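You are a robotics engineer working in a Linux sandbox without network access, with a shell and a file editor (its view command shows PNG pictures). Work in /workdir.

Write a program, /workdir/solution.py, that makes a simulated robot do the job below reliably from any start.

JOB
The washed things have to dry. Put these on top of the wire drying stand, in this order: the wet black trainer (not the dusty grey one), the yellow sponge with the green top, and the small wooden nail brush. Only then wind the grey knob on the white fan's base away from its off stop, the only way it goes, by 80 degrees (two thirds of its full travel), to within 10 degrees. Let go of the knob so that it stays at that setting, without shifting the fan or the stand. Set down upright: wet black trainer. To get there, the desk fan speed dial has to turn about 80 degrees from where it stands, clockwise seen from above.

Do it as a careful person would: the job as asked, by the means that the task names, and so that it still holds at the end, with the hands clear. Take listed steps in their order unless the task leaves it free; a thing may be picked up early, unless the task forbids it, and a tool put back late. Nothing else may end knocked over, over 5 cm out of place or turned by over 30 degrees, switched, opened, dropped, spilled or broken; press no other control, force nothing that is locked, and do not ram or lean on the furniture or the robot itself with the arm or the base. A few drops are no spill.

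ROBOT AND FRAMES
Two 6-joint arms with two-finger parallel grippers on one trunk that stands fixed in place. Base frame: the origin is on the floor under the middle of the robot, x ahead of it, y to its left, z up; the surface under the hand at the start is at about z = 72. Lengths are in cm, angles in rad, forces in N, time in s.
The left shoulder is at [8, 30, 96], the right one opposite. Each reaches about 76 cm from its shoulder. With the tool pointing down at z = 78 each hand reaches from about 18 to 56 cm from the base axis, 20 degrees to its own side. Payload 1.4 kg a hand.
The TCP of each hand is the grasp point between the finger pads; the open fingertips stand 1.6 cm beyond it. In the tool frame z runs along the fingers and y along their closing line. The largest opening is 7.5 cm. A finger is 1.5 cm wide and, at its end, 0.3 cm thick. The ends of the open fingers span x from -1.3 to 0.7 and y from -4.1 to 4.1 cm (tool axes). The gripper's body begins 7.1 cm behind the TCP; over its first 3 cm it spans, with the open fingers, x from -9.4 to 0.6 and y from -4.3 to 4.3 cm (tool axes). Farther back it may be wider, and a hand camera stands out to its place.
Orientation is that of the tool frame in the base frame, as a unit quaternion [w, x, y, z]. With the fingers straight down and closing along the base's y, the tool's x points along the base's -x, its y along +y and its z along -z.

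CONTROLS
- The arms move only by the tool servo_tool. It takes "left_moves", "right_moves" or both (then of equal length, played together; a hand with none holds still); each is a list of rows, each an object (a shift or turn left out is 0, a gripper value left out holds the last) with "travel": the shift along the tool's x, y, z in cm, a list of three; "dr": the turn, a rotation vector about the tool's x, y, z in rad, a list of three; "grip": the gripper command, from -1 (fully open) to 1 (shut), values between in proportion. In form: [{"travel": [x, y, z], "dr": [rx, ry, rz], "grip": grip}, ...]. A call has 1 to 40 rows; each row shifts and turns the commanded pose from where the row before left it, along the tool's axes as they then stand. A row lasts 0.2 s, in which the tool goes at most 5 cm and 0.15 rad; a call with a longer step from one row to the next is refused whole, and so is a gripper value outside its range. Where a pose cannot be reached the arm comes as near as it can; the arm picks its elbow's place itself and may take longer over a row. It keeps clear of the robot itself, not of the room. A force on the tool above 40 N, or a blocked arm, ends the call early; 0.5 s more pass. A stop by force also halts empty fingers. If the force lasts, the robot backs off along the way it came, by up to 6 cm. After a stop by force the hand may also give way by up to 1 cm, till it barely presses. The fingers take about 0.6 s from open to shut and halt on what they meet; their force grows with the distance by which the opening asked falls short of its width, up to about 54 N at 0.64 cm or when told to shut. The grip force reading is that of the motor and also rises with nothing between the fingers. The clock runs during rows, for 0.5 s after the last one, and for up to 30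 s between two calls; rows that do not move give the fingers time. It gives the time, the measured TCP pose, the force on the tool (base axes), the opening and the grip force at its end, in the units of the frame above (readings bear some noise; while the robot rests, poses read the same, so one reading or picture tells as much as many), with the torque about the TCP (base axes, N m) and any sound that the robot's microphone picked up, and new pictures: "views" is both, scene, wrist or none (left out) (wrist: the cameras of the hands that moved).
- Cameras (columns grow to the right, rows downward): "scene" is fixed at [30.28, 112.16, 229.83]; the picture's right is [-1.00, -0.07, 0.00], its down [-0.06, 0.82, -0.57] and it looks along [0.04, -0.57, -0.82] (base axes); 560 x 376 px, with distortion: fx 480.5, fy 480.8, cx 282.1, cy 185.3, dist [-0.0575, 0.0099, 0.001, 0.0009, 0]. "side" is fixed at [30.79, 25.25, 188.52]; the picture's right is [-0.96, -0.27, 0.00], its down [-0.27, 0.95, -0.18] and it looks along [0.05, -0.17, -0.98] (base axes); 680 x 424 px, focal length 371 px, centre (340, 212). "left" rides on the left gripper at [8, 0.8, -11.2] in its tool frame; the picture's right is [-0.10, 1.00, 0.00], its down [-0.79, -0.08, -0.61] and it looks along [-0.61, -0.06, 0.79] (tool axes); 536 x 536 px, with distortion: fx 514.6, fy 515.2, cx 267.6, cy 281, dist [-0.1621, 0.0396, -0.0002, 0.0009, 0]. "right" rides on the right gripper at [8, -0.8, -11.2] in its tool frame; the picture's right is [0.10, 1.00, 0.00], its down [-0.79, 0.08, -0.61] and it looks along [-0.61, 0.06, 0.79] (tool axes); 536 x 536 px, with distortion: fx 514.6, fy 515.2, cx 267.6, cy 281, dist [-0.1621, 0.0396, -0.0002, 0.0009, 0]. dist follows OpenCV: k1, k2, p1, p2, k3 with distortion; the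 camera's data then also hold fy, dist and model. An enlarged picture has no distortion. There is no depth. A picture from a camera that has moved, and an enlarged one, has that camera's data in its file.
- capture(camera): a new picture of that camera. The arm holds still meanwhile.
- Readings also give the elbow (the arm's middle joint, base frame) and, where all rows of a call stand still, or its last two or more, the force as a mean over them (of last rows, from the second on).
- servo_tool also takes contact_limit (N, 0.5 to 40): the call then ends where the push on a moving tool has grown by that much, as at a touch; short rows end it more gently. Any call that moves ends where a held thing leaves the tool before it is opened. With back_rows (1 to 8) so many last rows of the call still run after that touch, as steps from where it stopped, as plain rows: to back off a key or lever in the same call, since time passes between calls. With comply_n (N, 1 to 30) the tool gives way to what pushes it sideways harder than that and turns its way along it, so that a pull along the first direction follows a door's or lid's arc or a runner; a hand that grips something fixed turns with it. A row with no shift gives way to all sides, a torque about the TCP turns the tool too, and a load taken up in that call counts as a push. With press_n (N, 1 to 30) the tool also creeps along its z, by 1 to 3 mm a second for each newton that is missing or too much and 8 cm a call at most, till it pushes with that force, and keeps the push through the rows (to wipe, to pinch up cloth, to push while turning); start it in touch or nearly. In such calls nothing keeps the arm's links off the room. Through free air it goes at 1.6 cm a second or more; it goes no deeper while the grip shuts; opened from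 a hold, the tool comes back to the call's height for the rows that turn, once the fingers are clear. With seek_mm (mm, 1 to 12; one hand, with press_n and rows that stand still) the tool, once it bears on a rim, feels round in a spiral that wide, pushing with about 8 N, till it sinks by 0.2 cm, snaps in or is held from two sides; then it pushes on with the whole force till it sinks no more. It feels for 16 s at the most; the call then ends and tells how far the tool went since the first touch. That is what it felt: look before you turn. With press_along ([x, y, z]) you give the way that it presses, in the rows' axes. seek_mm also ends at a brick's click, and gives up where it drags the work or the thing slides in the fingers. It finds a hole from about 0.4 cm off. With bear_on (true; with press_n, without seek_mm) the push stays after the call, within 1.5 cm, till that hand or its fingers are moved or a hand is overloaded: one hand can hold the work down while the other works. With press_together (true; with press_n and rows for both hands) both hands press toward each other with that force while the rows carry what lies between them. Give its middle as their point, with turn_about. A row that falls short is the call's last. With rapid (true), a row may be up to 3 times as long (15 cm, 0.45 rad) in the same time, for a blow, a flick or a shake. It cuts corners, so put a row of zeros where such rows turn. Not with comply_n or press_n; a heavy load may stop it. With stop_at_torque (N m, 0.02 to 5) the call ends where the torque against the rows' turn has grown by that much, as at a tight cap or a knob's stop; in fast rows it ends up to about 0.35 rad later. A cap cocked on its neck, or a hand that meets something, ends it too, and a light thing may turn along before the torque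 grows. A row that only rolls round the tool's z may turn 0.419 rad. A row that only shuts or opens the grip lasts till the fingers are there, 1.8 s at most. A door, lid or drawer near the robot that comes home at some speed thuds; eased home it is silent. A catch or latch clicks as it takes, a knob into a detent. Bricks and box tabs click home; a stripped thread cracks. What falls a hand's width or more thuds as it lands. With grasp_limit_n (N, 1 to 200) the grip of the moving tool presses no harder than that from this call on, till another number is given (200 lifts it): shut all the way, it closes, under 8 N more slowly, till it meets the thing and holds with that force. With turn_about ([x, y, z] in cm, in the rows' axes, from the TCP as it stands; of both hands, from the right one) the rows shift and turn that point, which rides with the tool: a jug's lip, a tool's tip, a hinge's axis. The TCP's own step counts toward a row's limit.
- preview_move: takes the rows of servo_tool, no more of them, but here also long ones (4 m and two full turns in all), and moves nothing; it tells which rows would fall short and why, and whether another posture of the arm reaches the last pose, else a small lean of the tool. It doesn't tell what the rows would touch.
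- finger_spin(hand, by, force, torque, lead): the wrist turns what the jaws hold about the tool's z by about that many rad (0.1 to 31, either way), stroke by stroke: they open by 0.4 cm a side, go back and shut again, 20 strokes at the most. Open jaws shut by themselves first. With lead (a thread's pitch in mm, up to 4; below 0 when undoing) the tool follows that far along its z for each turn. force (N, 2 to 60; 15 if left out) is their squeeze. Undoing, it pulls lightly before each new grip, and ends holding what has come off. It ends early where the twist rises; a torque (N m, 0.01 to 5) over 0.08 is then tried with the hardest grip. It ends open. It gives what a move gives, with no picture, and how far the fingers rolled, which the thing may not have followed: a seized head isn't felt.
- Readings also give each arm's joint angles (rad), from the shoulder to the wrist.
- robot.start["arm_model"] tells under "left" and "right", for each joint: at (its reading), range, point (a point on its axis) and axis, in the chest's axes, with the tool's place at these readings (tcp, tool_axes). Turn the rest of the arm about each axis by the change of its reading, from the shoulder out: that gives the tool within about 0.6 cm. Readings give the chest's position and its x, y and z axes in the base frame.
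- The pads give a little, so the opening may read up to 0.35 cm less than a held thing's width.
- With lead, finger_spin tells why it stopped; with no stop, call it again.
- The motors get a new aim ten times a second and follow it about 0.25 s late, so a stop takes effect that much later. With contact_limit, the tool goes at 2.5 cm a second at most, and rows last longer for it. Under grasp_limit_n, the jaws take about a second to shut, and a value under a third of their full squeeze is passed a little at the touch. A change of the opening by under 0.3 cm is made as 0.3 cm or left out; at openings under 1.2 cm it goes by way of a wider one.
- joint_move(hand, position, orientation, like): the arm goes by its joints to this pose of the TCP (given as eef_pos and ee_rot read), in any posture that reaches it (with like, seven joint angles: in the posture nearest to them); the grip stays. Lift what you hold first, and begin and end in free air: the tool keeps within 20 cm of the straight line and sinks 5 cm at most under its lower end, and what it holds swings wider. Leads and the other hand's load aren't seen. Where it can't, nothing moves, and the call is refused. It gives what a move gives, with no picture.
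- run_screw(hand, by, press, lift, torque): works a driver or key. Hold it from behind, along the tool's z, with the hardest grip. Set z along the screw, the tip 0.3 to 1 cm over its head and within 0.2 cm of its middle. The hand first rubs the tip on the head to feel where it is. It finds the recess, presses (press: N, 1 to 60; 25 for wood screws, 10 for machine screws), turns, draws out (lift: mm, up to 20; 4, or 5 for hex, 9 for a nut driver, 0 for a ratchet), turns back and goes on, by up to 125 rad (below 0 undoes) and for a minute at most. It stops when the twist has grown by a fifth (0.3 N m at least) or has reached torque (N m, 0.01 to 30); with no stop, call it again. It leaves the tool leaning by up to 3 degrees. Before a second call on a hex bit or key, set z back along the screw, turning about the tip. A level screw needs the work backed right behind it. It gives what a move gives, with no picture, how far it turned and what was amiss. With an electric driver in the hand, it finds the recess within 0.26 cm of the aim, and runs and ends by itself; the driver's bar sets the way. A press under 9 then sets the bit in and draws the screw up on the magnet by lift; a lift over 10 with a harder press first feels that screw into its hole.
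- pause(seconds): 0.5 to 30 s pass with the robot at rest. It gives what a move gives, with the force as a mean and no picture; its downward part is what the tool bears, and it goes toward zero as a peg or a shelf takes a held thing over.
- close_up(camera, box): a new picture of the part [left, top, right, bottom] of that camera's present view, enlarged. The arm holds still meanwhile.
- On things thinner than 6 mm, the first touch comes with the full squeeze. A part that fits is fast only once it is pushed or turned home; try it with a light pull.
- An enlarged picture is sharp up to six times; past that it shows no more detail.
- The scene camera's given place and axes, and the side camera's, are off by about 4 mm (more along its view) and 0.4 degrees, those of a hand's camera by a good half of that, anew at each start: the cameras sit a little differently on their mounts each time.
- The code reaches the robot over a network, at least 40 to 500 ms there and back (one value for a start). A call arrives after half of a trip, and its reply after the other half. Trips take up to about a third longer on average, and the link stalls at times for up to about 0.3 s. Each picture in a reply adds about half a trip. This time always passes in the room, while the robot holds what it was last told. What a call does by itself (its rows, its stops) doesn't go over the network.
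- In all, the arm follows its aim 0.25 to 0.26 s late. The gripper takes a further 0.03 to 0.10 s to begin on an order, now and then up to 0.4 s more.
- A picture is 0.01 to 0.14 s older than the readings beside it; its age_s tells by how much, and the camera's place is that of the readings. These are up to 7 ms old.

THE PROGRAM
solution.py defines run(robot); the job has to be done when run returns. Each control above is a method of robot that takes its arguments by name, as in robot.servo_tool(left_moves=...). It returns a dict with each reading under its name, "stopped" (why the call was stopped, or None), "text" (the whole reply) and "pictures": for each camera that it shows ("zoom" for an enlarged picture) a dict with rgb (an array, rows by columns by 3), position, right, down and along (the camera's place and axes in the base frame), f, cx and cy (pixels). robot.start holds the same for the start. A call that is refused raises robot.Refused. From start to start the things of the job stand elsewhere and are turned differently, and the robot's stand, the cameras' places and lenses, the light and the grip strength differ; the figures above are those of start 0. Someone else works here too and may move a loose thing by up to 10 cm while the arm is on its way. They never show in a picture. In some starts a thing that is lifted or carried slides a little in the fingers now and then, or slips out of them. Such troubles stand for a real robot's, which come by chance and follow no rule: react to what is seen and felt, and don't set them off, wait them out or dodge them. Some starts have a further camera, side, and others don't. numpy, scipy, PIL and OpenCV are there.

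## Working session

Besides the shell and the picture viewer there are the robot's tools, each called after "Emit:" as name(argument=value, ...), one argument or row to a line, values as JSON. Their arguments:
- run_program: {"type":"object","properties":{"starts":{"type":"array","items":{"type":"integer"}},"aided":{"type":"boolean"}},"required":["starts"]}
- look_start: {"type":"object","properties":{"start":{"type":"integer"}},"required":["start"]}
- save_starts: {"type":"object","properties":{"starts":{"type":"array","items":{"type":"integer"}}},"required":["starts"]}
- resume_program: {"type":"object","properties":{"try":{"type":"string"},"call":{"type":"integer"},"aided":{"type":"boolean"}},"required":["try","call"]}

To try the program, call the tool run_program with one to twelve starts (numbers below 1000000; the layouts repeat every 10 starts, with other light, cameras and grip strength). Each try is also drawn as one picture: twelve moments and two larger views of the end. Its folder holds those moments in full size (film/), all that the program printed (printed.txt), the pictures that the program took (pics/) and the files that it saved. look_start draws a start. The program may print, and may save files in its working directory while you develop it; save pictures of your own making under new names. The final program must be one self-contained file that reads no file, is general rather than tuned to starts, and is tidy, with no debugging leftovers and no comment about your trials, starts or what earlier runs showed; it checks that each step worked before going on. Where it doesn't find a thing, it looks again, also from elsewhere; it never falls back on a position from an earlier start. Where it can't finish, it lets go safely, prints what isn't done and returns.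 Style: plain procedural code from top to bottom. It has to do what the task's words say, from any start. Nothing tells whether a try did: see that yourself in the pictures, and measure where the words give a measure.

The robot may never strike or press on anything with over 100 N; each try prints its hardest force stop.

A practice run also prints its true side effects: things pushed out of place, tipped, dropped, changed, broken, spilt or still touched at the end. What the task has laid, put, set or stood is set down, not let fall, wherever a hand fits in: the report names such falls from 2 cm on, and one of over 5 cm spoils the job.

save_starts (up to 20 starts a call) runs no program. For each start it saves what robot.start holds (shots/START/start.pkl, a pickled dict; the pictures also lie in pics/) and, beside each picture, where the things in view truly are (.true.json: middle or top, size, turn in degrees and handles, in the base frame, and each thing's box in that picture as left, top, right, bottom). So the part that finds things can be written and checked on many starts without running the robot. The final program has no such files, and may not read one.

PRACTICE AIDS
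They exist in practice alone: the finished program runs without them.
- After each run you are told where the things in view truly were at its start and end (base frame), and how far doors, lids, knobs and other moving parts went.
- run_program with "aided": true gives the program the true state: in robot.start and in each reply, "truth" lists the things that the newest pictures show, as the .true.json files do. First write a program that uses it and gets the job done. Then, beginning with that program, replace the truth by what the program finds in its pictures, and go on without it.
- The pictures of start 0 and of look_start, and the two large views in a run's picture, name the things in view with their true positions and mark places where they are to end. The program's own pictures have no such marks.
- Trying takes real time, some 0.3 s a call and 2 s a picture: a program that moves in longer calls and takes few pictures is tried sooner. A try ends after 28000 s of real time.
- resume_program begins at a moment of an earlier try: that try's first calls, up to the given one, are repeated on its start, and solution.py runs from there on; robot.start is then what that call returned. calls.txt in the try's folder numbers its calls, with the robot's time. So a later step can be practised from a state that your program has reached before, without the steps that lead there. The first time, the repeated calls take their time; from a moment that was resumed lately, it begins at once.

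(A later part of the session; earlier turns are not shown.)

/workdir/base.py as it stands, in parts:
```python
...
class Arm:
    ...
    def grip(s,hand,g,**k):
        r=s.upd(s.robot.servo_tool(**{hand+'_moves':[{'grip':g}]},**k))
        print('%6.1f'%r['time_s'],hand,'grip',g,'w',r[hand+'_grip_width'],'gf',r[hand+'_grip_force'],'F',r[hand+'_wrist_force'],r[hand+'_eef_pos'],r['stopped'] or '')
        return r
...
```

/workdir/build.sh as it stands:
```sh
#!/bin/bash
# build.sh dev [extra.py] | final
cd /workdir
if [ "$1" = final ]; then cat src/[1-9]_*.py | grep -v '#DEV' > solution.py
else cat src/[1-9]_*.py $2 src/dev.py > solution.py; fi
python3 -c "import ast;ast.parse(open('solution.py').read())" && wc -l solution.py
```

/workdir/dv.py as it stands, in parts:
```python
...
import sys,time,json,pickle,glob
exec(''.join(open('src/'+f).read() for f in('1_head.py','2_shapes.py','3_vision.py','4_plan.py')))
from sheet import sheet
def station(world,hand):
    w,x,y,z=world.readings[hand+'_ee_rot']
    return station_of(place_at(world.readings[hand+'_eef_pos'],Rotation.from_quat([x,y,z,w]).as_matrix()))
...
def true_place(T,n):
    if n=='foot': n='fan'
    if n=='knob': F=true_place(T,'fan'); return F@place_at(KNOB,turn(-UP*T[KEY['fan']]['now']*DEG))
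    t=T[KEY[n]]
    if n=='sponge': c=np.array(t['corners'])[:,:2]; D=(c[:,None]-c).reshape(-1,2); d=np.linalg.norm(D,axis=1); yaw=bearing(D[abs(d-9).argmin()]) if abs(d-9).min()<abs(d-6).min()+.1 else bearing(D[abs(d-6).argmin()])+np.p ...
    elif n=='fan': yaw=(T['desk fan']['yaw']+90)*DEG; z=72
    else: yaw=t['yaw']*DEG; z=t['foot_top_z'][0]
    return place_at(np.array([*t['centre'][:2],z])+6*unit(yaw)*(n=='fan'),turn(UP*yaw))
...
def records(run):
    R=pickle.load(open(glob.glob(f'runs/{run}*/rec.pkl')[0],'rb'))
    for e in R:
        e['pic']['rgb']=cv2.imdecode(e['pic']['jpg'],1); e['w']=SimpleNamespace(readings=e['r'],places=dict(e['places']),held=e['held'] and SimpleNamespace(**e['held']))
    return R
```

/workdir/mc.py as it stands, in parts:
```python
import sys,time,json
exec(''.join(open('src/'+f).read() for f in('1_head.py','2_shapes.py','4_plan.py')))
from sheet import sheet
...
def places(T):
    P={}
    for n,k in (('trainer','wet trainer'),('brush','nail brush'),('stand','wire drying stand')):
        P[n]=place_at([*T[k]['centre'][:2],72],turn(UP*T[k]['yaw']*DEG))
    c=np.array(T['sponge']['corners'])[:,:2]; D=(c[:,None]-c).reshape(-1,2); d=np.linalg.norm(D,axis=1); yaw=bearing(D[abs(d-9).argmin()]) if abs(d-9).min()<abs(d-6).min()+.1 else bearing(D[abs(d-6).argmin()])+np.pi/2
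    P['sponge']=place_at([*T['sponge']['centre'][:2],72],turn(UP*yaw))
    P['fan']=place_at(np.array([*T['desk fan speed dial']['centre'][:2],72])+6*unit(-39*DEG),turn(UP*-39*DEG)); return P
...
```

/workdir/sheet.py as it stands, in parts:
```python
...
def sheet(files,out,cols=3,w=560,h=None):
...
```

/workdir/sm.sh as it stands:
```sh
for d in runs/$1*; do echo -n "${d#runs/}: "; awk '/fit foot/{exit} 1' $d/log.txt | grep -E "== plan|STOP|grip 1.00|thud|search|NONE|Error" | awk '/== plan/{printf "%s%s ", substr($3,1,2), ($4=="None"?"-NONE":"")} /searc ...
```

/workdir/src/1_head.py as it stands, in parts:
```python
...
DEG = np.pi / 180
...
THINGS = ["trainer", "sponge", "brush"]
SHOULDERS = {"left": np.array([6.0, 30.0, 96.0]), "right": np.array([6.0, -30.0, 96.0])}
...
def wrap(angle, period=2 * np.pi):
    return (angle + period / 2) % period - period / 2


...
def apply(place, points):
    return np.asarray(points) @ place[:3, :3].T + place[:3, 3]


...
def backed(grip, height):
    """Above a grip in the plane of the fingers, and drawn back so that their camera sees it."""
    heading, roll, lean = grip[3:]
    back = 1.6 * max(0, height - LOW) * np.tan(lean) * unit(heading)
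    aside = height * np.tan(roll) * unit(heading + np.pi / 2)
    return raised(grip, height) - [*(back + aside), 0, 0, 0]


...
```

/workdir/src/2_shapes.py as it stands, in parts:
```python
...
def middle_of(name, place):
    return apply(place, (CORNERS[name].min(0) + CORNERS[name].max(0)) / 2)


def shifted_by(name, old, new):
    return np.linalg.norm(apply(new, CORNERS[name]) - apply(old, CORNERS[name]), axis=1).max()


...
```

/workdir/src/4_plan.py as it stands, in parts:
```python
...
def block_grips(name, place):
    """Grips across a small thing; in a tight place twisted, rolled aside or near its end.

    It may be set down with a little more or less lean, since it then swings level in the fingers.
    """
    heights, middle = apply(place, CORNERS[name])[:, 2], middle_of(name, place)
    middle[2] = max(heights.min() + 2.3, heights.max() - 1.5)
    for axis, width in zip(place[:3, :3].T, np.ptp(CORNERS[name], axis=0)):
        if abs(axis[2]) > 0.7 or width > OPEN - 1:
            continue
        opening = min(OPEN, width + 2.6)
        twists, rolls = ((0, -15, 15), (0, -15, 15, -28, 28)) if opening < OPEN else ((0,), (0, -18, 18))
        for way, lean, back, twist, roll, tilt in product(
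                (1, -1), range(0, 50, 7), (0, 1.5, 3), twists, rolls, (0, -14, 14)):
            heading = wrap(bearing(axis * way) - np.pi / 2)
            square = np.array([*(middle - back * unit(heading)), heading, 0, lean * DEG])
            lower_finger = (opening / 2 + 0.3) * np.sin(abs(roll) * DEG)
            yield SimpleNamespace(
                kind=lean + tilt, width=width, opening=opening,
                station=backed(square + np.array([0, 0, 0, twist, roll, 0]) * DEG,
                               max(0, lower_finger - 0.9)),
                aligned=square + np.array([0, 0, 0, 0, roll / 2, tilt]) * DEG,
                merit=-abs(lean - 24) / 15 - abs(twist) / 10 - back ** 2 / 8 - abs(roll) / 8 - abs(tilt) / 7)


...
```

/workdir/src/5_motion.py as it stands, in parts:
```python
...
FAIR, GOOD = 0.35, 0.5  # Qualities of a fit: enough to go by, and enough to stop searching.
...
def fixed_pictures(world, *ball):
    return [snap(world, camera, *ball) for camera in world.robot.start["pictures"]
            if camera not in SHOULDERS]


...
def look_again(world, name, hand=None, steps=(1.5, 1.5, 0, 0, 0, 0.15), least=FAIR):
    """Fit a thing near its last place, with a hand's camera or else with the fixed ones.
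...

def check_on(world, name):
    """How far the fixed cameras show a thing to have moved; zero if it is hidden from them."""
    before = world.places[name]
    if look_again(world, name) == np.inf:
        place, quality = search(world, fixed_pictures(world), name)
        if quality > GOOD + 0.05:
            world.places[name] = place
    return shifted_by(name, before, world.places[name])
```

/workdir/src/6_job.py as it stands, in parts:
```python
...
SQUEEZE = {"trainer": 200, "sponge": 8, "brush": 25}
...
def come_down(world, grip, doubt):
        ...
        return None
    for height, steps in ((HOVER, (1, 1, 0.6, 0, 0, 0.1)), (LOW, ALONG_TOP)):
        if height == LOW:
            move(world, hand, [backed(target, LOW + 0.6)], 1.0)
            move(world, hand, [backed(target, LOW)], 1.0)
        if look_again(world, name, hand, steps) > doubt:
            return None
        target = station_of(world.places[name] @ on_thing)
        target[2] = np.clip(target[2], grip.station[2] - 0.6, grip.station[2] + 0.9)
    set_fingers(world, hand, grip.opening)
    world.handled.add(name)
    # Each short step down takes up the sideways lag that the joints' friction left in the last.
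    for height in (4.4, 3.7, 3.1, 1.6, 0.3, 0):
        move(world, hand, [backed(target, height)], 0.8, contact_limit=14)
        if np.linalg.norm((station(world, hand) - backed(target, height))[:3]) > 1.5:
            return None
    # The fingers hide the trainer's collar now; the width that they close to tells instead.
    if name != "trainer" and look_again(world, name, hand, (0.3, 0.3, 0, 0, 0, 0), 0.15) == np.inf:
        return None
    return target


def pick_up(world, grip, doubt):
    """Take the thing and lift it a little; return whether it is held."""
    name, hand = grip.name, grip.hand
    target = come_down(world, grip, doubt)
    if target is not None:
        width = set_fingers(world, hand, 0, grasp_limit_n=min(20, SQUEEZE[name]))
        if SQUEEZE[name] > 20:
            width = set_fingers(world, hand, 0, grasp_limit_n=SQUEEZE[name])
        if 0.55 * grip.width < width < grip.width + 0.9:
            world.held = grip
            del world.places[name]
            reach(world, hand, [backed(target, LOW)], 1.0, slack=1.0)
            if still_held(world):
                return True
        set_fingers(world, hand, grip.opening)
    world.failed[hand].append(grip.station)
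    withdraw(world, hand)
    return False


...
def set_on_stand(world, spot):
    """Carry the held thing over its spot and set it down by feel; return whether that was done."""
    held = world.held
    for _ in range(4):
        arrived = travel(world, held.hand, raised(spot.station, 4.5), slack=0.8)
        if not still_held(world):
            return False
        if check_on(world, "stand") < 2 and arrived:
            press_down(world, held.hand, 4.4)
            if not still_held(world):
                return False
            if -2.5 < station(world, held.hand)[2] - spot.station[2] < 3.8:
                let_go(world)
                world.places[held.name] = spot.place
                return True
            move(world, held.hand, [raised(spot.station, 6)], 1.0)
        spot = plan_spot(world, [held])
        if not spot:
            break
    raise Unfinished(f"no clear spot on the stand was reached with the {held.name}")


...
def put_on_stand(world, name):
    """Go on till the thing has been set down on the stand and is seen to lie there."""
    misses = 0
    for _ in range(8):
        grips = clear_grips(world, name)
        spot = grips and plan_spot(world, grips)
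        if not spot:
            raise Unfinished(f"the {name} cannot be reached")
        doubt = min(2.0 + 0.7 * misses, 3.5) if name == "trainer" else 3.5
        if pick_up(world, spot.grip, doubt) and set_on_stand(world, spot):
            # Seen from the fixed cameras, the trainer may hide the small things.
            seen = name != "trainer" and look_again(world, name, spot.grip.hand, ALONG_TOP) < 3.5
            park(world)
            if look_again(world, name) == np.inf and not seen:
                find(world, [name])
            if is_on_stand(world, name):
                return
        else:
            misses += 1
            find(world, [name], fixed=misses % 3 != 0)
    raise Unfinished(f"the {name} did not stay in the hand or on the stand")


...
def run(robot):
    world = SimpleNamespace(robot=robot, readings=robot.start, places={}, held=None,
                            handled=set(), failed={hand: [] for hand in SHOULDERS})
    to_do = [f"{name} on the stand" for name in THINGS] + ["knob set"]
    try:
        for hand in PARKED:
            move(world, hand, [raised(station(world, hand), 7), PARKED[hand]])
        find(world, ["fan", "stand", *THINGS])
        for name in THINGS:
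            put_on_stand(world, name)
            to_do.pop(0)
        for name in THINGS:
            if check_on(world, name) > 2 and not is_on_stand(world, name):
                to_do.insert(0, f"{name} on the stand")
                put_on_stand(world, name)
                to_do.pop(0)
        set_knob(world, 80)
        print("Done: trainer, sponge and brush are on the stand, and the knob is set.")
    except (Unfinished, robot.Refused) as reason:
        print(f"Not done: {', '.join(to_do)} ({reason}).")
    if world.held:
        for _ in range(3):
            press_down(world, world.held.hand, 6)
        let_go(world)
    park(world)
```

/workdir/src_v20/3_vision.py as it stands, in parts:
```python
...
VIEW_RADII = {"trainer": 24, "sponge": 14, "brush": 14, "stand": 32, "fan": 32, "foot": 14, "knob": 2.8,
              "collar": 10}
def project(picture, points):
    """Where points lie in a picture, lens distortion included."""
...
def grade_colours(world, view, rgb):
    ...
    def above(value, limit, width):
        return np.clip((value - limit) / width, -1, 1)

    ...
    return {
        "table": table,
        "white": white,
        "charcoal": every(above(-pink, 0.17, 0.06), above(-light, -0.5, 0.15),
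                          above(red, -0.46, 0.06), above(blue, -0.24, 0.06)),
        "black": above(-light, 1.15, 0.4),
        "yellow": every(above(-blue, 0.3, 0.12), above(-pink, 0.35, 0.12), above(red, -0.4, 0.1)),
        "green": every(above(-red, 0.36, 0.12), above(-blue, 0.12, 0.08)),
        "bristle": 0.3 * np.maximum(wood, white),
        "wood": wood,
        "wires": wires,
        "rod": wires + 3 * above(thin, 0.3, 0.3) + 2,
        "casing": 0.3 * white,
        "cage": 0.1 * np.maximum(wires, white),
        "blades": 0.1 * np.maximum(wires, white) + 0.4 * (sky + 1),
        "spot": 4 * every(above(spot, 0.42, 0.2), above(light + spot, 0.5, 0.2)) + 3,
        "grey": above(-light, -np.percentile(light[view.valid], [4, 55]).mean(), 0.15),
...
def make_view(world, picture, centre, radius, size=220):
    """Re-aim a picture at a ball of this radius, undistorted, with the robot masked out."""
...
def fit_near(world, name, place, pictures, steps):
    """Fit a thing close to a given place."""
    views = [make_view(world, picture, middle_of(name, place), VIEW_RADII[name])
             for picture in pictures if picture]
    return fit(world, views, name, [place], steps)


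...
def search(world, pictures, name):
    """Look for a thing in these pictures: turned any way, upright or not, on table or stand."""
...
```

View /workdir/v/a.png

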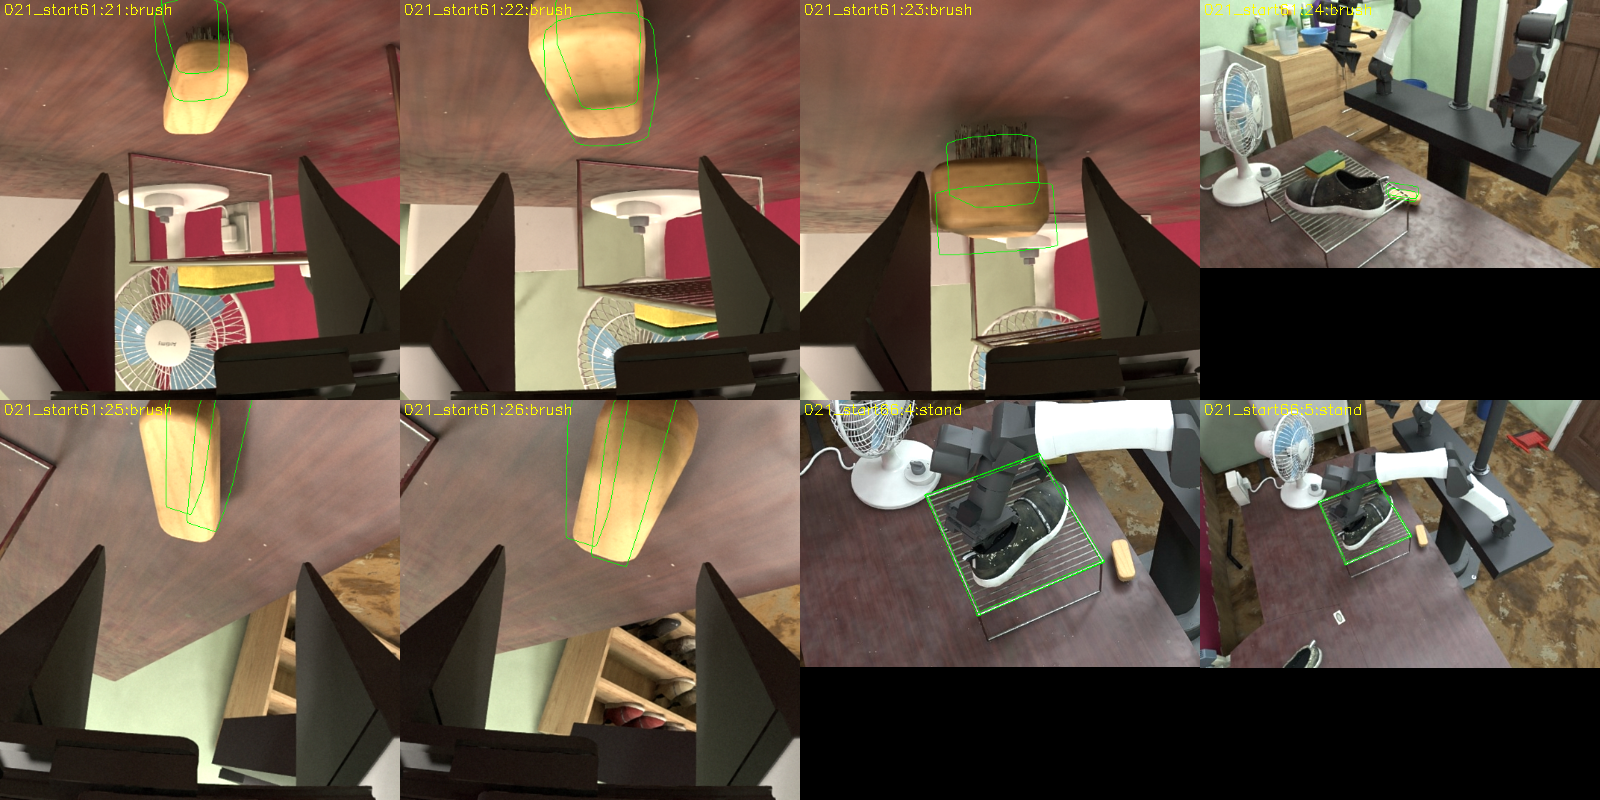

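```bash
cd /workdir && export OMP_NUM_THREADS=1 OPENBLAS_NUM_THREADS=1 && cat > t18.py <<'E'
exec(open('dv.py').read())
ims=[]
for d in sorted(glob.glob('runs/020*'))+sorted(glob.glob('runs/019*')):
    R=records(d[5:])
    for e in R:
        if e['camera'] in SHOULDERS and 'brush' in e['places'] and e['key']!='zoom':
            try: P=true_place(e['T'],'brush')
            except KeyError: continue
            c=middle_of('brush',P); p=e['pic']; px=project(p,c); dist=np.linalg.norm(c-p['position'])
            if dist<45 and 60<px[0]<470 and 40<px[1]<400 and P[2,3]<73:
                v=make_view(e['w'],p,c,7); ims.append(np.clip(v.rgb[:,:,::-1]*1.2,0,255).astype(np.uint8)); break
sheet(ims[:16],'v/a.png',8,160,160)
E
python3 t18.py
```

```text
(no output)
```

View /workdir/v/a.png

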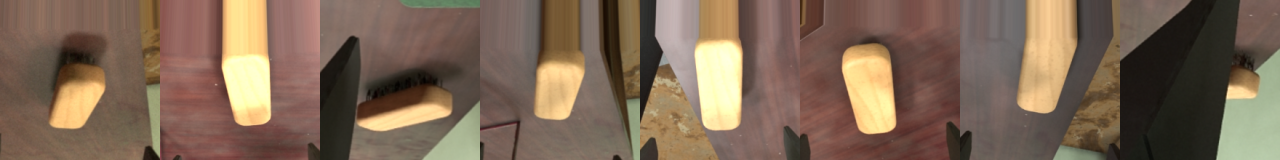

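```bash
cd /workdir && export OMP_NUM_THREADS=1 OPENBLAS_NUM_THREADS=1 && cat > t19.py <<'E'
exec(open('dv.py').read())
np.set_printoptions(suppress=True,precision=1)
import os
ok=[];mv=[]
for d in sorted(glob.glob('runs/01[2-9]*')+glob.glob('runs/02[01]*')):
    if not os.path.exists(d+'/rec.pkl'): continue
    R=records(d[5:]+'/'); s=''
    for i,e in enumerate(R):
        if e['camera'] in SHOULDERS and 'trainer' in e['places'] and e['key']!='zoom' and e['places']['trainer'][2,3]<76:
            at=station(e['w'],e['camera']); old=e['places']['trainer']
            if np.linalg.norm(at[:3]-apply(old,[-5.7,0,5.8]))<11.5 and at[2]>82 and at[2]<88:
                P,q=fit_near(e['w'],'collar',old,[e['pic']],(0.9,0.8,0.05,0,0,0)); T=true_place(e['T'],'trainer')
                off=(np.linalg.inv(old)@T)[:2,3]; row=(round(q,2),round(shifted_by('trainer',old,P),1),at[2]>85,d[5:],i,off,round(at[5]/DEG))
                (mv if np.linalg.norm(off)>3.3 else ok).append(row)
print('unmoved hover',sorted((r[1],r[0]) for r in ok if r[2]))
print('unmoved low',sorted((r[1],r[0]) for r in ok if not r[2])[-12:], sorted(r[0] for r in ok if not r[2])[:12])
for r in mv: print(*r)
E
python3 t19.py | sed 's/np.float[0-9]*//g; s/[()]//g'
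```

```text
Traceback (most recent call last):
  File "/workdir/t19.py", line 7, in <module>
    R=records(d[5:]+'/'); s=''
  File "<string>", line 34, in records
IndexError: list index out of range
```

```bash
cd /workdir && export OMP_NUM_THREADS=1 OPENBLAS_NUM_THREADS=1 && cat > t20.py <<'E'
exec(open('dv.py').read())
np.set_printoptions(suppress=True,precision=1)
import os
rows=[]
for d in sorted(glob.glob('runs/01[4-9]*')+glob.glob('runs/02[01]*')):
    if not os.path.exists(d+'/rec.pkl'): continue
    R=records(d[5:]+'/')
    for i,e in enumerate(R):
      for n in('sponge','brush'):
        if e['camera'] in SHOULDERS and n in e['places'] and e['key']!='zoom' and e['places'][n][2,3]<76 and e['places'][n][2,2]>.9:
            at=station(e['w'],e['camera']); old=e['places'][n]
            if np.linalg.norm(at[:3]-middle_of(n,old))<4 and at[2]<76.5:
                P,q=fit_near(e['w'],n,old,[e['pic']],(0.3,0.3,0,0,0,0)); P2,q2=fit_near(e['w'],n,old,[e['pic']],(0.4,0.4,0.4,0,0,0.04))
                rows.append((n[:2],round(at[5]/DEG),round(q,2),round(q2,2),round(old[2,3]-72,1),round(P2[2,3]-72,1),round(at[2]-P2[2,3],1)))
print('name lean q q3d zhover zfinal tcp-above-foot')
for n in('sp','br'): print('; '.join(' '.join(map(str,r[1:])) for r in sorted(rows) if r[0]==n))
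E
python3 t20.py
```

```text
Traceback (most recent call last):
  File "/workdir/t20.py", line 7, in <module>
    R=records(d[5:]+'/')
  File "<string>", line 34, in records
IndexError: list index out of range
```

```bash
cd /workdir && export OMP_NUM_THREADS=1 OPENBLAS_NUM_THREADS=1 && sed -i "s|glob.glob(f'runs/{run}\*/rec.pkl')\[0\]|(glob.glob(f'runs/{run}/rec.pkl') or glob.glob(f'runs/{run}*/rec.pkl'))[0]|" dv.py && (python3 t19.py | sed 's/np.float[0-9]*//g; s/[()]//g' > o1.txt & python3 t20.py > o2.txt; wait); cat o1.txt o2.txt
```

```text
unmoved hover [0.4, 0.62, 0.4, 0.66, 0.4, 0.76, 0.5, 0.42, 0.5, 0.63, 0.5, 0.65, 0.5, 0.65, 0.5, 0.69, 0.5, 0.69, 0.5, 0.77, 0.5, 0.78, 0.6, 0.55, 0.6, 0.59, 0.6, 0.7, 0.6, 0.73, 0.8, 0.68, 0.8, 0.71, 0.9, 0.68, 1.1, 0.54, 1.1, 0.66, 1.1, 0.72, 1.1, 0.76, 1.2, 0.58, 1.2, 0.67, 1.3, 0.75, 1.5, 0.46, 1.5, 0.57, 1.5, 0.66, 1.6, 0.49, 1.6, 0.61, 1.7, 0.62, 1.8, 0.52, 1.8, 0.6, 1.8, 0.6, 1.8, 0.6, 1.8, 0.69, 2.0, 0.63, 2.1, 0.37, 2.4, 0.39, 2.4, 0.56, 2.8, 0.42, 2.9, 0.42, 2.9, 0.47, 3.0, 0.42, 3.0, 0.45, 3.0, 0.45, 3.1, 0.47]
unmoved low [0.5, 0.7, 0.5, 0.74, 0.5, 0.77, 0.6, 0.28, 0.6, 0.73, 0.8, 0.64, 0.9, 0.27, 0.9, 0.63, 1.0, 0.62, 1.0, 0.75, 1.2, 0.6, 1.3, 0.41] [0.27, 0.28, 0.29, 0.29, 0.31, 0.33, 0.41, 0.42, 0.45, 0.49, 0.5, 0.53]
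0.56 4.3 True 012_start1 2 [-6.7  5. ] 28
0.43 3.6 False 012_start1 3 [-6.7  1.8] 28
0.14 3.9 True 012_start2 2 [ 0.8 -5.9] 39
0.5 1.7 True 012_start3 13 [ 2.8 -2.2] 40
0.46 3.7 True 012_start5 2 [-2.7 -4.1] 34
-0.07 4.8 True 012_start6 2 [ 7.4 -5.7] 28
-0.26 4.8 True 013_start11 2 [-1.  8.] 28
0.56 4.8 True 013_start12 2 [ 4.  -5.3] 22
0.63 2.9 True 013_start9 2 [-5.   2.1] 33
0.41 3.7 True 014_start45 2 [-1.7  5.3] 33
0.56 4.6 True 014_start49 2 [-5.3 -5.9] 34
0.47 3.4 True 020_start61 10 [-0.  -3.5] 22
0.44 3.5 True 020_start61 13 [ 0.3 -3.4] 22
0.44 3.3 True 020_start61 15 [ 0.3 -3.4] 22
0.43 3.5 True 020_start61 18 [ 0.5 -3.4] 22
0.44 3.4 True 020_start61 21 [ 0.5 -3.4] 22
0.44 3.4 True 020_start61 23 [ 0.5 -3.4] 22
0.45 3.5 True 020_start61 26 [ 0.4 -3.4] 22
0.39 2.0 True 020_start63 10 [ 3.6 -2.1] 40
0.29 0.8 False 020_start63 11 [ 3.4 -0.1] 40
0.38 1.9 True 020_start63 17 [ 3.5 -2. ] 40
-0.09 3.4 True 021_start61 8 [4.9 8.9] 34
name lean q q3d zhover zfinal tcp-above-foot
14 0.64 0.67 1.1 0.4 2.8; 20 0.6 0.6 -0.1 -0.1 2.2; 20 0.63 0.64 0.8 0.5 2.8; 27 0.7 0.7 0.2 0.1 2.3; 27 0.72 0.73 -0.0 0.0 2.0; 28 0.32 0.35 -0.3 -0.0 1.9; 28 0.33 0.32 0.1 0.0 2.4; 28 0.56 0.59 0.1 -0.2 2.5; 28 0.58 0.61 0.8 -0.0 3.1; 28 0.6 0.6 -0.2 -0.1 2.2; 28 0.62 0.62 0.3 -0.1 2.7; 28 0.76 0.79 0.9 0.3 2.9; 28 0.78 0.79 0.8 0.5 2.5; 28 0.81 0.81 0.6 0.4 2.4; 35 0.46 0.47 0.1 -0.1 2.4; 35 0.46 0.47 0.7 0.4 2.6; 42 0.4 0.45 0.6 0.8 1.9; 42 0.47 0.46 -0.1 -0.1 2.3; 42 0.47 0.49 -0.4 -0.1 2.0; 42 0.51 0.51 0.4 0.3 2.3; 42 0.52 0.56 0.8 0.3 2.8; 42 0.58 0.59 0.3 0.4 2.3
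20 0.26 0.28 0.1 0.4 1.9; 20 0.31 0.31 0.2 0.2 2.2; 20 0.42 0.43 -0.1 0.1 2.2; 20 0.66 0.66 -0.9 -0.9 2.6; 20 0.66 0.67 -0.3 0.2 1.8; 27 0.56 0.57 -1.4 -1.3 3.6; 28 0.55 0.55 0.5 0.4 2.4; 28 0.63 0.66 -0.5 0.5 1.3; 28 0.65 0.64 -0.4 -0.3 2.1; 28 0.67 0.67 -0.2 -0.2 2.3; 28 0.67 0.68 -0.3 -0.0 2.0; 28 0.82 0.83 0.5 0.0 2.7; 28 0.84 0.86 0.8 0.4 2.7; 35 0.27 0.42 -1.2 -0.5 2.1; 35 0.32 0.32 0.0 0.0 2.2; 35 0.36 0.36 -0.5 -0.2 2.0; 35 0.76 0.76 -0.4 -0.4 2.1; 35 0.89 0.9 -0.3 -0.4 2.3; 42 0.16 0.13 -0.7 -0.3 2.0; 42 0.27 0.3 0.6 0.3 2.5; 42 0.32 0.32 0.1 0.2 2.1; 42 0.48 0.49 0.7 0.4 2.7; 49 -0.0 0.13 1.9 1.3 2.0
```

```bash
cd /workdir && cat > sub.py <<'E'
def sub(p,*pairs):
    p='/workdir/src/'+p; s=open(p).read()
    for a,b in pairs:
        assert s.count(a)==1,(p,a,s.count(a)); s=s.replace(a,b)
    open(p,'w').write(s)
def between(p,a,b,new):
    p='/workdir/src/'+p; s=open(p).read(); i=s.index(a); j=s.index(b,i+1) if b else len(s)
    open(p,'w').write(s[:i]+new+s[j:])
E
python3 - <<'E'
from sub import *
between('5_motion.py','def check_on',None,'''def check_on(world, name):
    """Whether a thing has stayed where it was, as far as the fixed cameras can tell."""
    old = world.places[name]
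    pictures = fixed_pictures(world, middle_of(name, old), VIEW_RADII[name])
    place, quality = fit_near(world, name, old, pictures, (2.5, 2.5, 0, 0, 0, 0.1))
    if name in THINGS and quality and quality < FAIR:
        place, quality = search(world, fixed_pictures(world), name)
    if quality < GOOD + 0.1 or shifted_by(name, old, place) < 1.5:
        return True
    world.places[name] = place
    return False


''')
sub('4_plan.py',("merit=-abs(lean - 24) / 15 - abs(twist) / 10 - back ** 2 / 8 - abs(roll) / 8 - abs(tilt) / 7)",
 "merit=-((lean - 23) / 15) ** 2 - back ** 2 / 8\n                - abs(twist) / 10 - abs(roll) / 7 - abs(tilt) / 7)"))
sub('6_job.py',('check_on(world, "stand") < 2 and arrived','check_on(world, "stand") and arrived'),
('if check_on(world, name) > 2 and not is_on_stand','if not check_on(world, name) and not is_on_stand'),
('min(2.0 + 0.7 * misses, 3.5)','min(2.4 + 0.6 * misses, 3.5)'),
('''        target[2] = np.clip(target[2], grip.station[2] - 0.6, grip.station[2] + 0.9)
''','''        swing = 0.07 * max(grip.clear, 0.7)
        target[2] = grip.station[2] + np.clip(target[2] - grip.station[2], -0.6, 0.9)
        target[3] = grip.station[3] + np.clip(wrap(target[3] - grip.station[3]), -swing, swing)
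'''),
('''    world.handled.add(name)
''',''),
('''        if np.linalg.norm((station(world, hand) - backed(target, height))[:3]) > 1.5:
''','''        if np.linalg.norm((station(world, hand) - backed(target, height))[:3]) > 1.5:
            world.handled.add(name)
'''),
('''        if SQUEEZE[name] > 20:
''','''        if width > 0.3:
            world.handled.add(name)
        if SQUEEZE[name] > 20:
'''),
('''            misses += 1
''','''            misses += 1
            if misses > 2:
                world.handled.add(name)
'''))
sub('3_vision.py',('"bristle": 0.3 * np.maximum(wood, white),','"bristle": 0.3 * above(-light, 0.4, 0.25),'))
E
export OMP_NUM_THREADS=1 OPENBLAS_NUM_THREADS=1; cat t14.py | head -30; python3 t20.py | tail -1
```

```text
exec(open('dv.py').read())
n=int(sys.argv[1]); np.set_printoptions(suppress=True,linewidth=200)
for run in sorted(glob.glob('runs/014_*')):
    run=run[5:]; R=records(run); w=R[0]['w']; w.handled=set(); pics=[e['pic'] for e in R[:n]]; T=R[1]['T']; t0=time.time(); out=run[-2:]
    for name in ['fan','stand']+THINGS:
        if name in THINGS: w.handled={name}
        P,q=search(w,pics,name); Q=true_place(T,name)
        if P is not None:
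            w.places[name]=P; e=err(name,P,Q); e[:3]=middle_of(name,P)-middle_of(name,Q)
            out+=' | %s %.2f %s%s'%(name[:2],q,' '.join('%.1f'%x for x in e[[0,1,3]]),'' if P[2,2]>.9 else ' ROLL%.1f'%P[2,2])
        else: out+=' | %s NONE'%name
    print(out,'%.0fs'%(time.time()-t0),flush=True)
20 0.26 0.28 0.1 0.3 2.0; 20 0.31 0.31 0.2 0.3 2.2; 20 0.43 0.43 -0.1 0.1 2.3; 20 0.66 0.66 -0.9 -0.9 2.5; 20 0.66 0.67 -0.3 0.0 1.9; 27 0.56 0.57 -1.4 -1.2 3.5; 28 0.57 0.56 0.5 0.1 2.7; 28 0.63 0.67 -0.5 0.3 1.5; 28 0.65 0.66 -0.4 -0.1 1.9; 28 0.68 0.68 -0.2 -0.1 2.2; 28 0.68 0.69 -0.3 -0.0 2.0; 28 0.82 0.83 0.5 0.1 2.6; 28 0.84 0.86 0.8 0.3 2.8; 35 0.27 0.43 -1.2 -0.6 2.3; 35 0.32 0.33 0.0 -0.0 2.3; 35 0.37 0.37 -0.5 -0.2 2.0; 35 0.76 0.76 -0.4 -0.3 2.0; 35 0.89 0.9 -0.3 -0.4 2.4; 42 0.16 0.17 -0.7 -0.2 1.9; 42 0.28 0.3 0.6 0.4 2.3; 42 0.32 0.32 0.1 0.3 2.1; 42 0.48 0.49 0.7 0.4 2.6; 49 0.01 0.14 1.9 1.3 2.0
```

```bash
cd /workdir && python3 - <<'E'
from sub import *
sub('6_job.py',('''    # The fingers hide the trainer's collar now; the width that they close to tells instead.
    if name != "trainer" and look_again(world, name, hand, (0.3, 0.3, 0, 0, 0, 0), 0.15) == np.inf:
''','''    # The fingers hide the trainer's collar now, and a camera that leans far lies too low to tell.
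    in_sight = name != "trainer" and target[5] < 38 * DEG
    if in_sight and look_again(world, name, hand, (0.3, 0.3, 0, 0, 0, 0), 0.12) == np.inf:
'''))
E
cat > x_roll.py <<'E'

_bg=block_grips
def block_grips(name,place):
    for g in _bg(name,place):
        if abs(g.station[4])>17*DEG: g.merit+=9
        yield g
def set_knob(world,by): pass
E
./build.sh dev x_roll.py
```

```text
1330 solution.py
```

Emit:
run_program(
  starts=[70,71,72,74,75,78],
  aided=true,
)

```text
start 70: the program ran to its end; ended at 194 s after 93 calls; force stops 0; side effects: none; picture: runs/022_start70/film.png
truly, at the start (base frame, cm): wet trainer middle [39.6, 39.9, 77.5], turned -78.0 degrees; wire drying stand top [57.4, 5.8, 84.8], turned -154.0 degrees; sponge middle [38.1, -32.7, 73.6]; nail brush middle [31.5, 12.0, 73.7], turned 63.0 degrees; desk fan speed dial middle [61.3, -28.2, 76.7], turned to 0.0 degrees (shut 0.0, open 120.0); desk fan vanes middle [63.5, -30.0, 98.5], turned to -0.6 degrees (shut 0.0, open 180.0); desk fan middle [66.7, -32.6, 91.9], turned -129.0 degrees; wire drying stand middle [57.4, 5.8, 78.4], turned -154.0 degrees
truly, at the end (base frame, cm): wet trainer middle [60.2, 8.3, 90.3], turned -44.0 degrees; wire drying stand top [57.4, 5.8, 84.8], turned -153.0 degrees; sponge middle [54.3, -2.2, 86.4]; nail brush middle [47.3, 7.2, 86.5], turned 98.0 degrees; desk fan speed dial middle [61.3, -28.2, 76.7], turned to 0.0 degrees (shut 0.0, open 120.0); desk fan vanes middle [63.5, -30.0, 98.5], turned to -0.6 degrees (shut 0.0, open 180.0)
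truly, parts that move: desk fan speed dial turns from 0 (shut) to 120 (open) degrees: 0 at the start, 0 to 0 on the way, 0 at the end; desk fan vanes turns from 0 (shut) to 180 (open) degrees: -0.6 at the start, -0.6 to -0.6 on the way, -0.6 at the end
Done: trainer, sponge and brush are on the stand, and the knob is set.

start 71: the program ran to its end; ended at 188 s after 50 calls; force stops 0; side effects: none; picture: runs/022_start71/film.png
truly, at the start (base frame, cm): wet trainer middle [33.0, 32.4, 77.5], turned -66.0 degrees; wire drying stand top [58.2, 3.7, 84.8], turned -93.0 degrees; sponge middle [34.2, -17.0, 73.6]; nail brush middle [38.3, 10.6, 73.7], turned 118.0 degrees; desk fan speed dial middle [61.3, -28.2, 76.7], turned to 0.0 degrees (shut 0.0, open 120.0); desk fan vanes middle [63.5, -30.0, 98.5], turned to -0.6 degrees (shut 0.0, open 180.0); desk fan middle [66.7, -32.6, 91.9], turned -129.0 degrees; wire drying stand middle [58.2, 3.7, 78.4], turned -93.0 degrees
truly, at the end (base frame, cm): wet trainer middle [57.7, 11.3, 90.3], turned -37.0 degrees; wire drying stand top [58.2, 3.7, 84.8], turned -93.0 degrees; sponge middle [34.2, -17.0, 73.6]; nail brush middle [38.3, 10.6, 73.7], turned 118.0 degrees; desk fan speed dial middle [61.3, -28.2, 76.7], turned to 0.0 degrees (shut 0.0, open 120.0); desk fan vanes middle [63.5, -30.0, 98.5], turned to -0.6 degrees (shut 0.0, open 180.0)
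truly, parts that move: desk fan speed dial turns from 0 (shut) to 120 (open) degrees: 0 at the start, 0 to 0 on the way, 0 at the end; desk fan vanes turns from 0 (shut) to 180 (open) degrees: -0.6 at the start, -0.6 to -0.6 on the way, -0.6 at the end
Not done: trainer on the stand, sponge on the stand, brush on the stand, knob set (no clear spot on the stand was reached with the trainer).

start 72: the program ran to its end; ended at 203 s after 94 calls; force stops 0; side effects: none; picture: runs/022_start72/film.png
truly, at the start (base frame, cm): wet trainer middle [42.0, 41.7, 77.5], turned -95.0 degrees; wire drying stand top [60.4, 4.9, 84.8], turned -96.0 degrees; sponge middle [46.3, -22.0, 73.6]; nail brush middle [35.2, 1.8, 73.7], turned 12.0 degrees; desk fan speed dial middle [66.3, -28.2, 76.7], turned to 0.0 degrees (shut 0.0, open 120.0); desk fan vanes middle [68.5, -30.0, 98.5], turned to -0.6 degrees (shut 0.0, open 180.0); desk fan middle [71.7, -32.6, 91.9], turned -129.0 degrees; wire drying stand middle [60.4, 4.9, 78.4], turned -96.0 degrees
truly, at the end (base frame, cm): wet trainer middle [61.9, 11.4, 90.3], turned -41.0 degrees; wire drying stand top [60.4, 4.9, 84.8], turned -96.0 degrees; sponge middle [66.8, -4.4, 86.4]; nail brush middle [52.2, -1.5, 86.5], turned -39.0 degrees; desk fan speed dial middle [66.3, -28.2, 76.7], turned to 0.0 degrees (shut 0.0, open 120.0)
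truly, parts that move: desk fan speed dial turns from 0 (shut) to 120 (open) degrees: 0 at the start, 0 to 0 on the way, 0 at the end; desk fan vanes turns from 0 (shut) to 180 (open) degrees: -0.6 at the start, -0.6 to -0.6 on the way, -0.6 at the end
Done: trainer, sponge and brush are on the stand, and the knob is set.

start 74: the program ran to its end; ended at 234 s after 102 calls; force stops 0; side effects: none; picture: runs/022_start74/film.png
truly, at the start (base frame, cm): wet trainer middle [32.7, 36.1, 77.5], turned 26.0 degrees; wire drying stand top [53.4, -0.4, 84.8], turned 166.0 degrees; sponge middle [29.0, -14.1, 73.6]; nail brush middle [27.9, 9.2, 73.7], turned -127.0 degrees; desk fan speed dial middle [56.3, -33.2, 76.7], turned to 0.0 degrees (shut 0.0, open 120.0); desk fan vanes middle [58.5, -35.0, 98.5], turned to -0.6 degrees (shut 0.0, open 180.0); desk fan middle [61.7, -37.6, 91.9], turned -129.0 degrees; wire drying stand middle [53.4, -0.4, 78.4], turned 166.0 degrees; desk fan cord middle [76.3, -47.8, 73.2]
truly, at the end (base frame, cm): wet trainer middle [53.1, 6.4, 90.3], turned -29.0 degrees; wire drying stand top [53.4, -0.4, 84.8], turned 166.0 degrees; sponge middle [57.0, -7.6, 86.4]; nail brush middle [43.0, -2.4, 86.5], turned -25.0 degrees; desk fan speed dial middle [56.3, -33.2, 76.7], turned to 0.0 degrees (shut 0.0, open 120.0); desk fan vanes middle [58.5, -35.0, 98.5], turned to -0.6 degrees (shut 0.0, open 180.0); desk fan middle [61.7, -37.6, 91.9], turned -129.0 degrees
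truly, parts that move: desk fan speed dial turns from 0 (shut) to 120 (open) degrees: 0 at the start, 0 to 0 on the way, 0 at the end; desk fan vanes turns from 0 (shut) to 180 (open) degrees: -0.6 at the start, -0.6 to -0.6 on the way, -0.6 at the end
Done: trainer, sponge and brush are on the stand, and the knob is set.

start 75: the program ran to its end; ended at 195 s after 94 calls; force stops 0; side effects: none; picture: runs/022_start75/film.png
truly, at the start (base frame, cm): wet trainer middle [51.5, 33.1, 77.5], turned -178.0 degrees; wire drying stand top [53.1, 4.3, 84.8], turned -80.0 degrees; sponge middle [38.5, -26.2, 73.6]; nail brush middle [29.2, 6.0, 73.7], turned 65.0 degrees; desk fan speed dial middle [61.3, -28.2, 76.7], turned to 0.0 degrees (shut 0.0, open 120.0); desk fan vanes middle [63.5, -30.0, 98.5], turned to -0.6 degrees (shut 0.0, open 180.0); desk fan middle [66.7, -32.6, 91.9], turned -129.0 degrees; wire drying stand middle [53.1, 4.3, 78.4], turned -80.0 degrees
truly, at the end (base frame, cm): wet trainer middle [52.7, 10.7, 90.3], turned 162.0 degrees; wire drying stand top [53.1, 4.3, 84.8], turned -80.0 degrees; sponge middle [61.7, -3.4, 86.4]; nail brush middle [47.6, -4.8, 86.5], turned 144.0 degrees; desk fan speed dial middle [61.3, -28.2, 76.7], turned to 0.0 degrees (shut 0.0, open 120.0); desk fan vanes middle [63.5, -30.0, 98.5], turned to -0.6 degrees (shut 0.0, open 180.0)
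truly, parts that move: desk fan speed dial turns from 0 (shut) to 120 (open) degrees: 0 at the start, 0 to 0 on the way, 0 at the end; desk fan vanes turns from 0 (shut) to 180 (open) degrees: -0.6 at the start, -0.6 to -0.6 on the way, -0.6 at the end
Done: trainer, sponge and brush are on the stand, and the knob is set.

start 78: the program ran to its end; ended at 230 s after 96 calls; force stops 0; side effects: none; picture: runs/022_start78/film.png
truly, at the start (base frame, cm): wet trainer middle [36.9, 36.9, 77.5], turned 47.0 degrees; wire drying stand top [49.9, 3.6, 84.8], turned 176.0 degrees; sponge middle [30.0, -29.0, 73.6]; nail brush middle [24.9, 5.3, 73.7], turned 91.0 degrees; desk fan speed dial middle [56.3, -28.2, 76.7], turned to 0.0 degrees (shut 0.0, open 120.0); wire drying stand middle [49.9, 3.6, 78.4], turned 176.0 degrees; desk fan vanes middle [58.5, -30.0, 98.5], turned to -0.6 degrees (shut 0.0, open 180.0); desk fan middle [61.7, -32.6, 91.9], turned -129.0 degrees
truly, at the end (base frame, cm): wet trainer middle [51.3, 9.6, 90.3], turned -15.0 degrees; wire drying stand top [49.9, 3.6, 84.8], turned 177.0 degrees; sponge middle [53.4, -2.7, 86.4]; nail brush middle [40.9, -1.6, 86.5], turned 122.0 degrees; desk fan speed dial middle [56.3, -28.2, 76.7], turned to 0.0 degrees (shut 0.0, open 120.0); desk fan vanes middle [58.5, -30.0, 98.5], turned to -0.6 degrees (shut 0.0, open 180.0); desk fan middle [61.7, -32.6, 91.9], turned -129.0 degrees
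truly, parts that move: desk fan speed dial turns from 0 (shut) to 120 (open) degrees: 0 at the start, 0 to 0 on the way, 0 at the end; desk fan vanes turns from 0 (shut) to 180 (open) degrees: -0.6 at the start, -0.6 to -0.6 on the way, -0.6 at the end
Done: trainer, sponge and brush are on the stand, and the knob is set.
```

```bash
cd /workdir && ./sm.sh 022; awk '/grip 1.00/{p=1} p' runs/022_start71/log.txt | cut -c1-150 | sed 's/  */ /g' | head -48
```

```text
022_start70: sf.88 ss.83 st.74 ss.81 sb.78 tr (0.79) (0.79) sp (4.31) br STOP (3.84) (3.82) 
022_start71: sf.78 ss.86 st.58 ss.68 sb.73 tr (0.81) (0.81) tr tr tr tr 
022_start72: sf.87 ss.75 st.60 ss.72 sb.70 tr (1.25) (0.89) sp (4.58) br (3.82) (3.82) 
022_start74: sf.91 ss.91 st.66 ss.83 sb.79 tr st.74 tr (0.92) (0.89) sp (4.19) br (3.56) (3.56) 
022_start75: sf.89 ss.80 st.79 ss.82 sb.76 tr (0.92) (0.9) sp (4.47) br STOP (3.82) (3.8) 
022_start78: sf.87 ss.83 st.70 ss.81 sb.77 tr (0.9) (0.86) sp (3.64) br (3.56) (3.56) 
 74.2 l n1 grip 1.00 28.2 36.7 77.1 -66.6 -7.8 28.5 w 0.81 F [-4 0 5] 
 75.0 l n1 grip 1.00 28.2 36.8 77.1 -66.6 -7.8 28.5 w 0.81 F [-2 1 5] 
 truth wet trainer [32.6, 33.6, 78.9] -67.0 4 
 76.8 l n6 28.1 37.4 81.6 -64.8 -10.0 26.5 w 0.47 F [ 1 1 -5] 
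 truth wet trainer [33.1, 33.8, 79.9] -67.0 6 
 77.8 l n2 28.6 37.6 82.5 -65.4 -8.2 26.8 w 0.47 F [-1 -2 -5] 
 path 31.8 32.7 93.6 -61.1 -8.2 26.8 > 50.0 13.9 95.6 -41.2 -8.0 28.0 > 52.8 10.6 95.1 -37.4 -8.0 28.0
 truth wet trainer [57.3, 11.3, 92.4] -39.0 8 
 84.2 l n24 52.4 11.1 96.0 -37.6 -8.4 27.9 w 0.47 F [-11 3 -7] 
 truth wet trainer [57.4, 11.0, 91.5] -39.0 9 
 85.2 l n2 52.5 10.7 95.1 -36.9 -8.2 27.1 w 0.47 F [-6 2 -5] 
 fit stand #7 q 0.83 up [0. 0.] moved 0.1 err [ 0.4 -0.9 0. 0.7] tilt 0
 truth wet trainer [58.0, 10.8, 91.2] -39.0 9 
 90.8 l n22 PRESS 53.0 10.5 94.7 -37.0 -7.9 28.5 w 0.47 F [6 0 4] 
 truth wet trainer [57.3, 10.9, 91.8] -39.0 9 
 91.9 l n2 52.5 10.7 95.4 -37.0 -8.0 27.0 w 0.47 F [-13 4 -7] 
== plan trainer ('left', '28.6 37.2 77.8 -65.8 -8.0 28.0', '4.4', '->', '52.8 10.6 90.6 -37.4 -8.0 28.0', '10.7')
 path 52.5 10.7 95.4 -36.9 -8.0 27.0 > 52.7 10.6 95.3 -37.1 -8.0 27.5 > 52.8 10.6 95.1 -37.4 -8.0 28.0
 truth wet trainer [57.8, 10.6, 91.4] -39.0 9 
 104.7 l n3 52.9 10.5 95.0 -37.2 -8.0 27.7 w 0.47 F [ 4 -1 -1] 
 truth wet trainer [57.8, 10.6, 91.3] -39.0 9 
 fit stand #9 q 0.81 up [0. 0.] moved 0.1 err [ 0.4 -0.9 0. 0.7] tilt 0
 truth wet trainer [58.4, 10.1, 91.0] -40.0 7 
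 110.3 l n22 PRESS 53.4 10.1 94.5 -37.8 -8.1 30.0 w 0.47 F [ 5 -1 2] 
 truth wet trainer [57.1, 10.9, 91.7] -40.0 9 
 111.5 l n3 52.3 10.8 95.5 -37.1 -8.4 26.5 w 0.47 F [-4 1 -5] 
== plan trainer ('left', '28.6 37.2 77.8 -65.8 -8.0 28.0', '4.4', '->', '52.8 10.6 90.6 -37.4 -8.0 28.0', '10.7')
 path 52.3 10.8 95.4 -37.1 -8.4 26.5 > 52.6 10.7 95.3 -37.2 -8.2 27.2 > 52.8 10.6 95.1 -37.4 -8.0 28.0
 truth wet trainer [57.8, 10.8, 91.7] -40.0 9 
 123.2 l n3 52.9 10.6 95.3 -37.3 -7.7 27.8 w 0.47 F [ 3 -1 0] 
 fit stand #11 q 0.80 up [0. 0.] moved 0.1 err [ 0.4 -0.9 0. 0.6] tilt 0
 truth wet trainer [57.8, 10.8, 91.2] -40.0 9 
 128.9 l n22 PRESS 53.0 10.6 94.7 -37.5 -7.5 28.2 w 0.47 F [ 4 -1 3] 
 truth wet trainer [57.7, 10.8, 92.2] -40.0 9 
 129.9 l n2 52.8 10.8 95.8 -37.1 -7.9 27.6 w 0.47 F [-8 2 -5] 
== plan trainer ('left', '28.6 37.2 77.8 -65.8 -8.0 28.0', '4.4', '->', '52.8 10.6 90.6 -37.4 -8.0 28.0', '10.7')
 path 52.8 10.7 95.7 -37.2 -7.9 27.6 > 52.8 10.7 95.5 -37.3 -7.9 27.8 > 52.8 10.6 95.1 -37.4 -8.0 28.0
 truth wet trainer [57.8, 10.8, 91.9] -40.0 9 
 143.5 l n3 52.9 10.6 95.5 -37.4 -7.8 27.7 w 0.47 F [ 0 0 -1] 
 fit stand #13 q 0.81 up [0. 0.] moved 0.1 err [ 0.4 -0.9 0. 0.4] tilt 0
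 truth wet trainer [58.0, 10.8, 91.1] -40.0 8 
 149.0 l n22 PRESS 53.0 10.6 94.7 -37.4 -7.7 28.2 w 0.47 F [ 5 -2 4] 
 truth wet trainer [57.5, 10.9, 91.9] -40.0 8 
 150.0 l n2 52.6 10.8 95.6 -37.3 -8.0 27.4 w 0.47 F [-7 2 -5] 
== plan trainer ('left', '28.6 37.2 77.8 -65.8 -8.0 28.0', '4.4', '->', '52.8 10.6 90.6 -37.4 -8.0 28.0', '10.7')
 truth wet trainer [57.6, 10.9, 91.1] -40.0 8 
 167.3 l n30 PRESS 52.7 10.7 94.7 -37.5 -8.4 27.9 w 0.47 F [ 8 -3 3] 
 truth wet trainer [57.7, 10.9, 91.1] -40.0 8 
```

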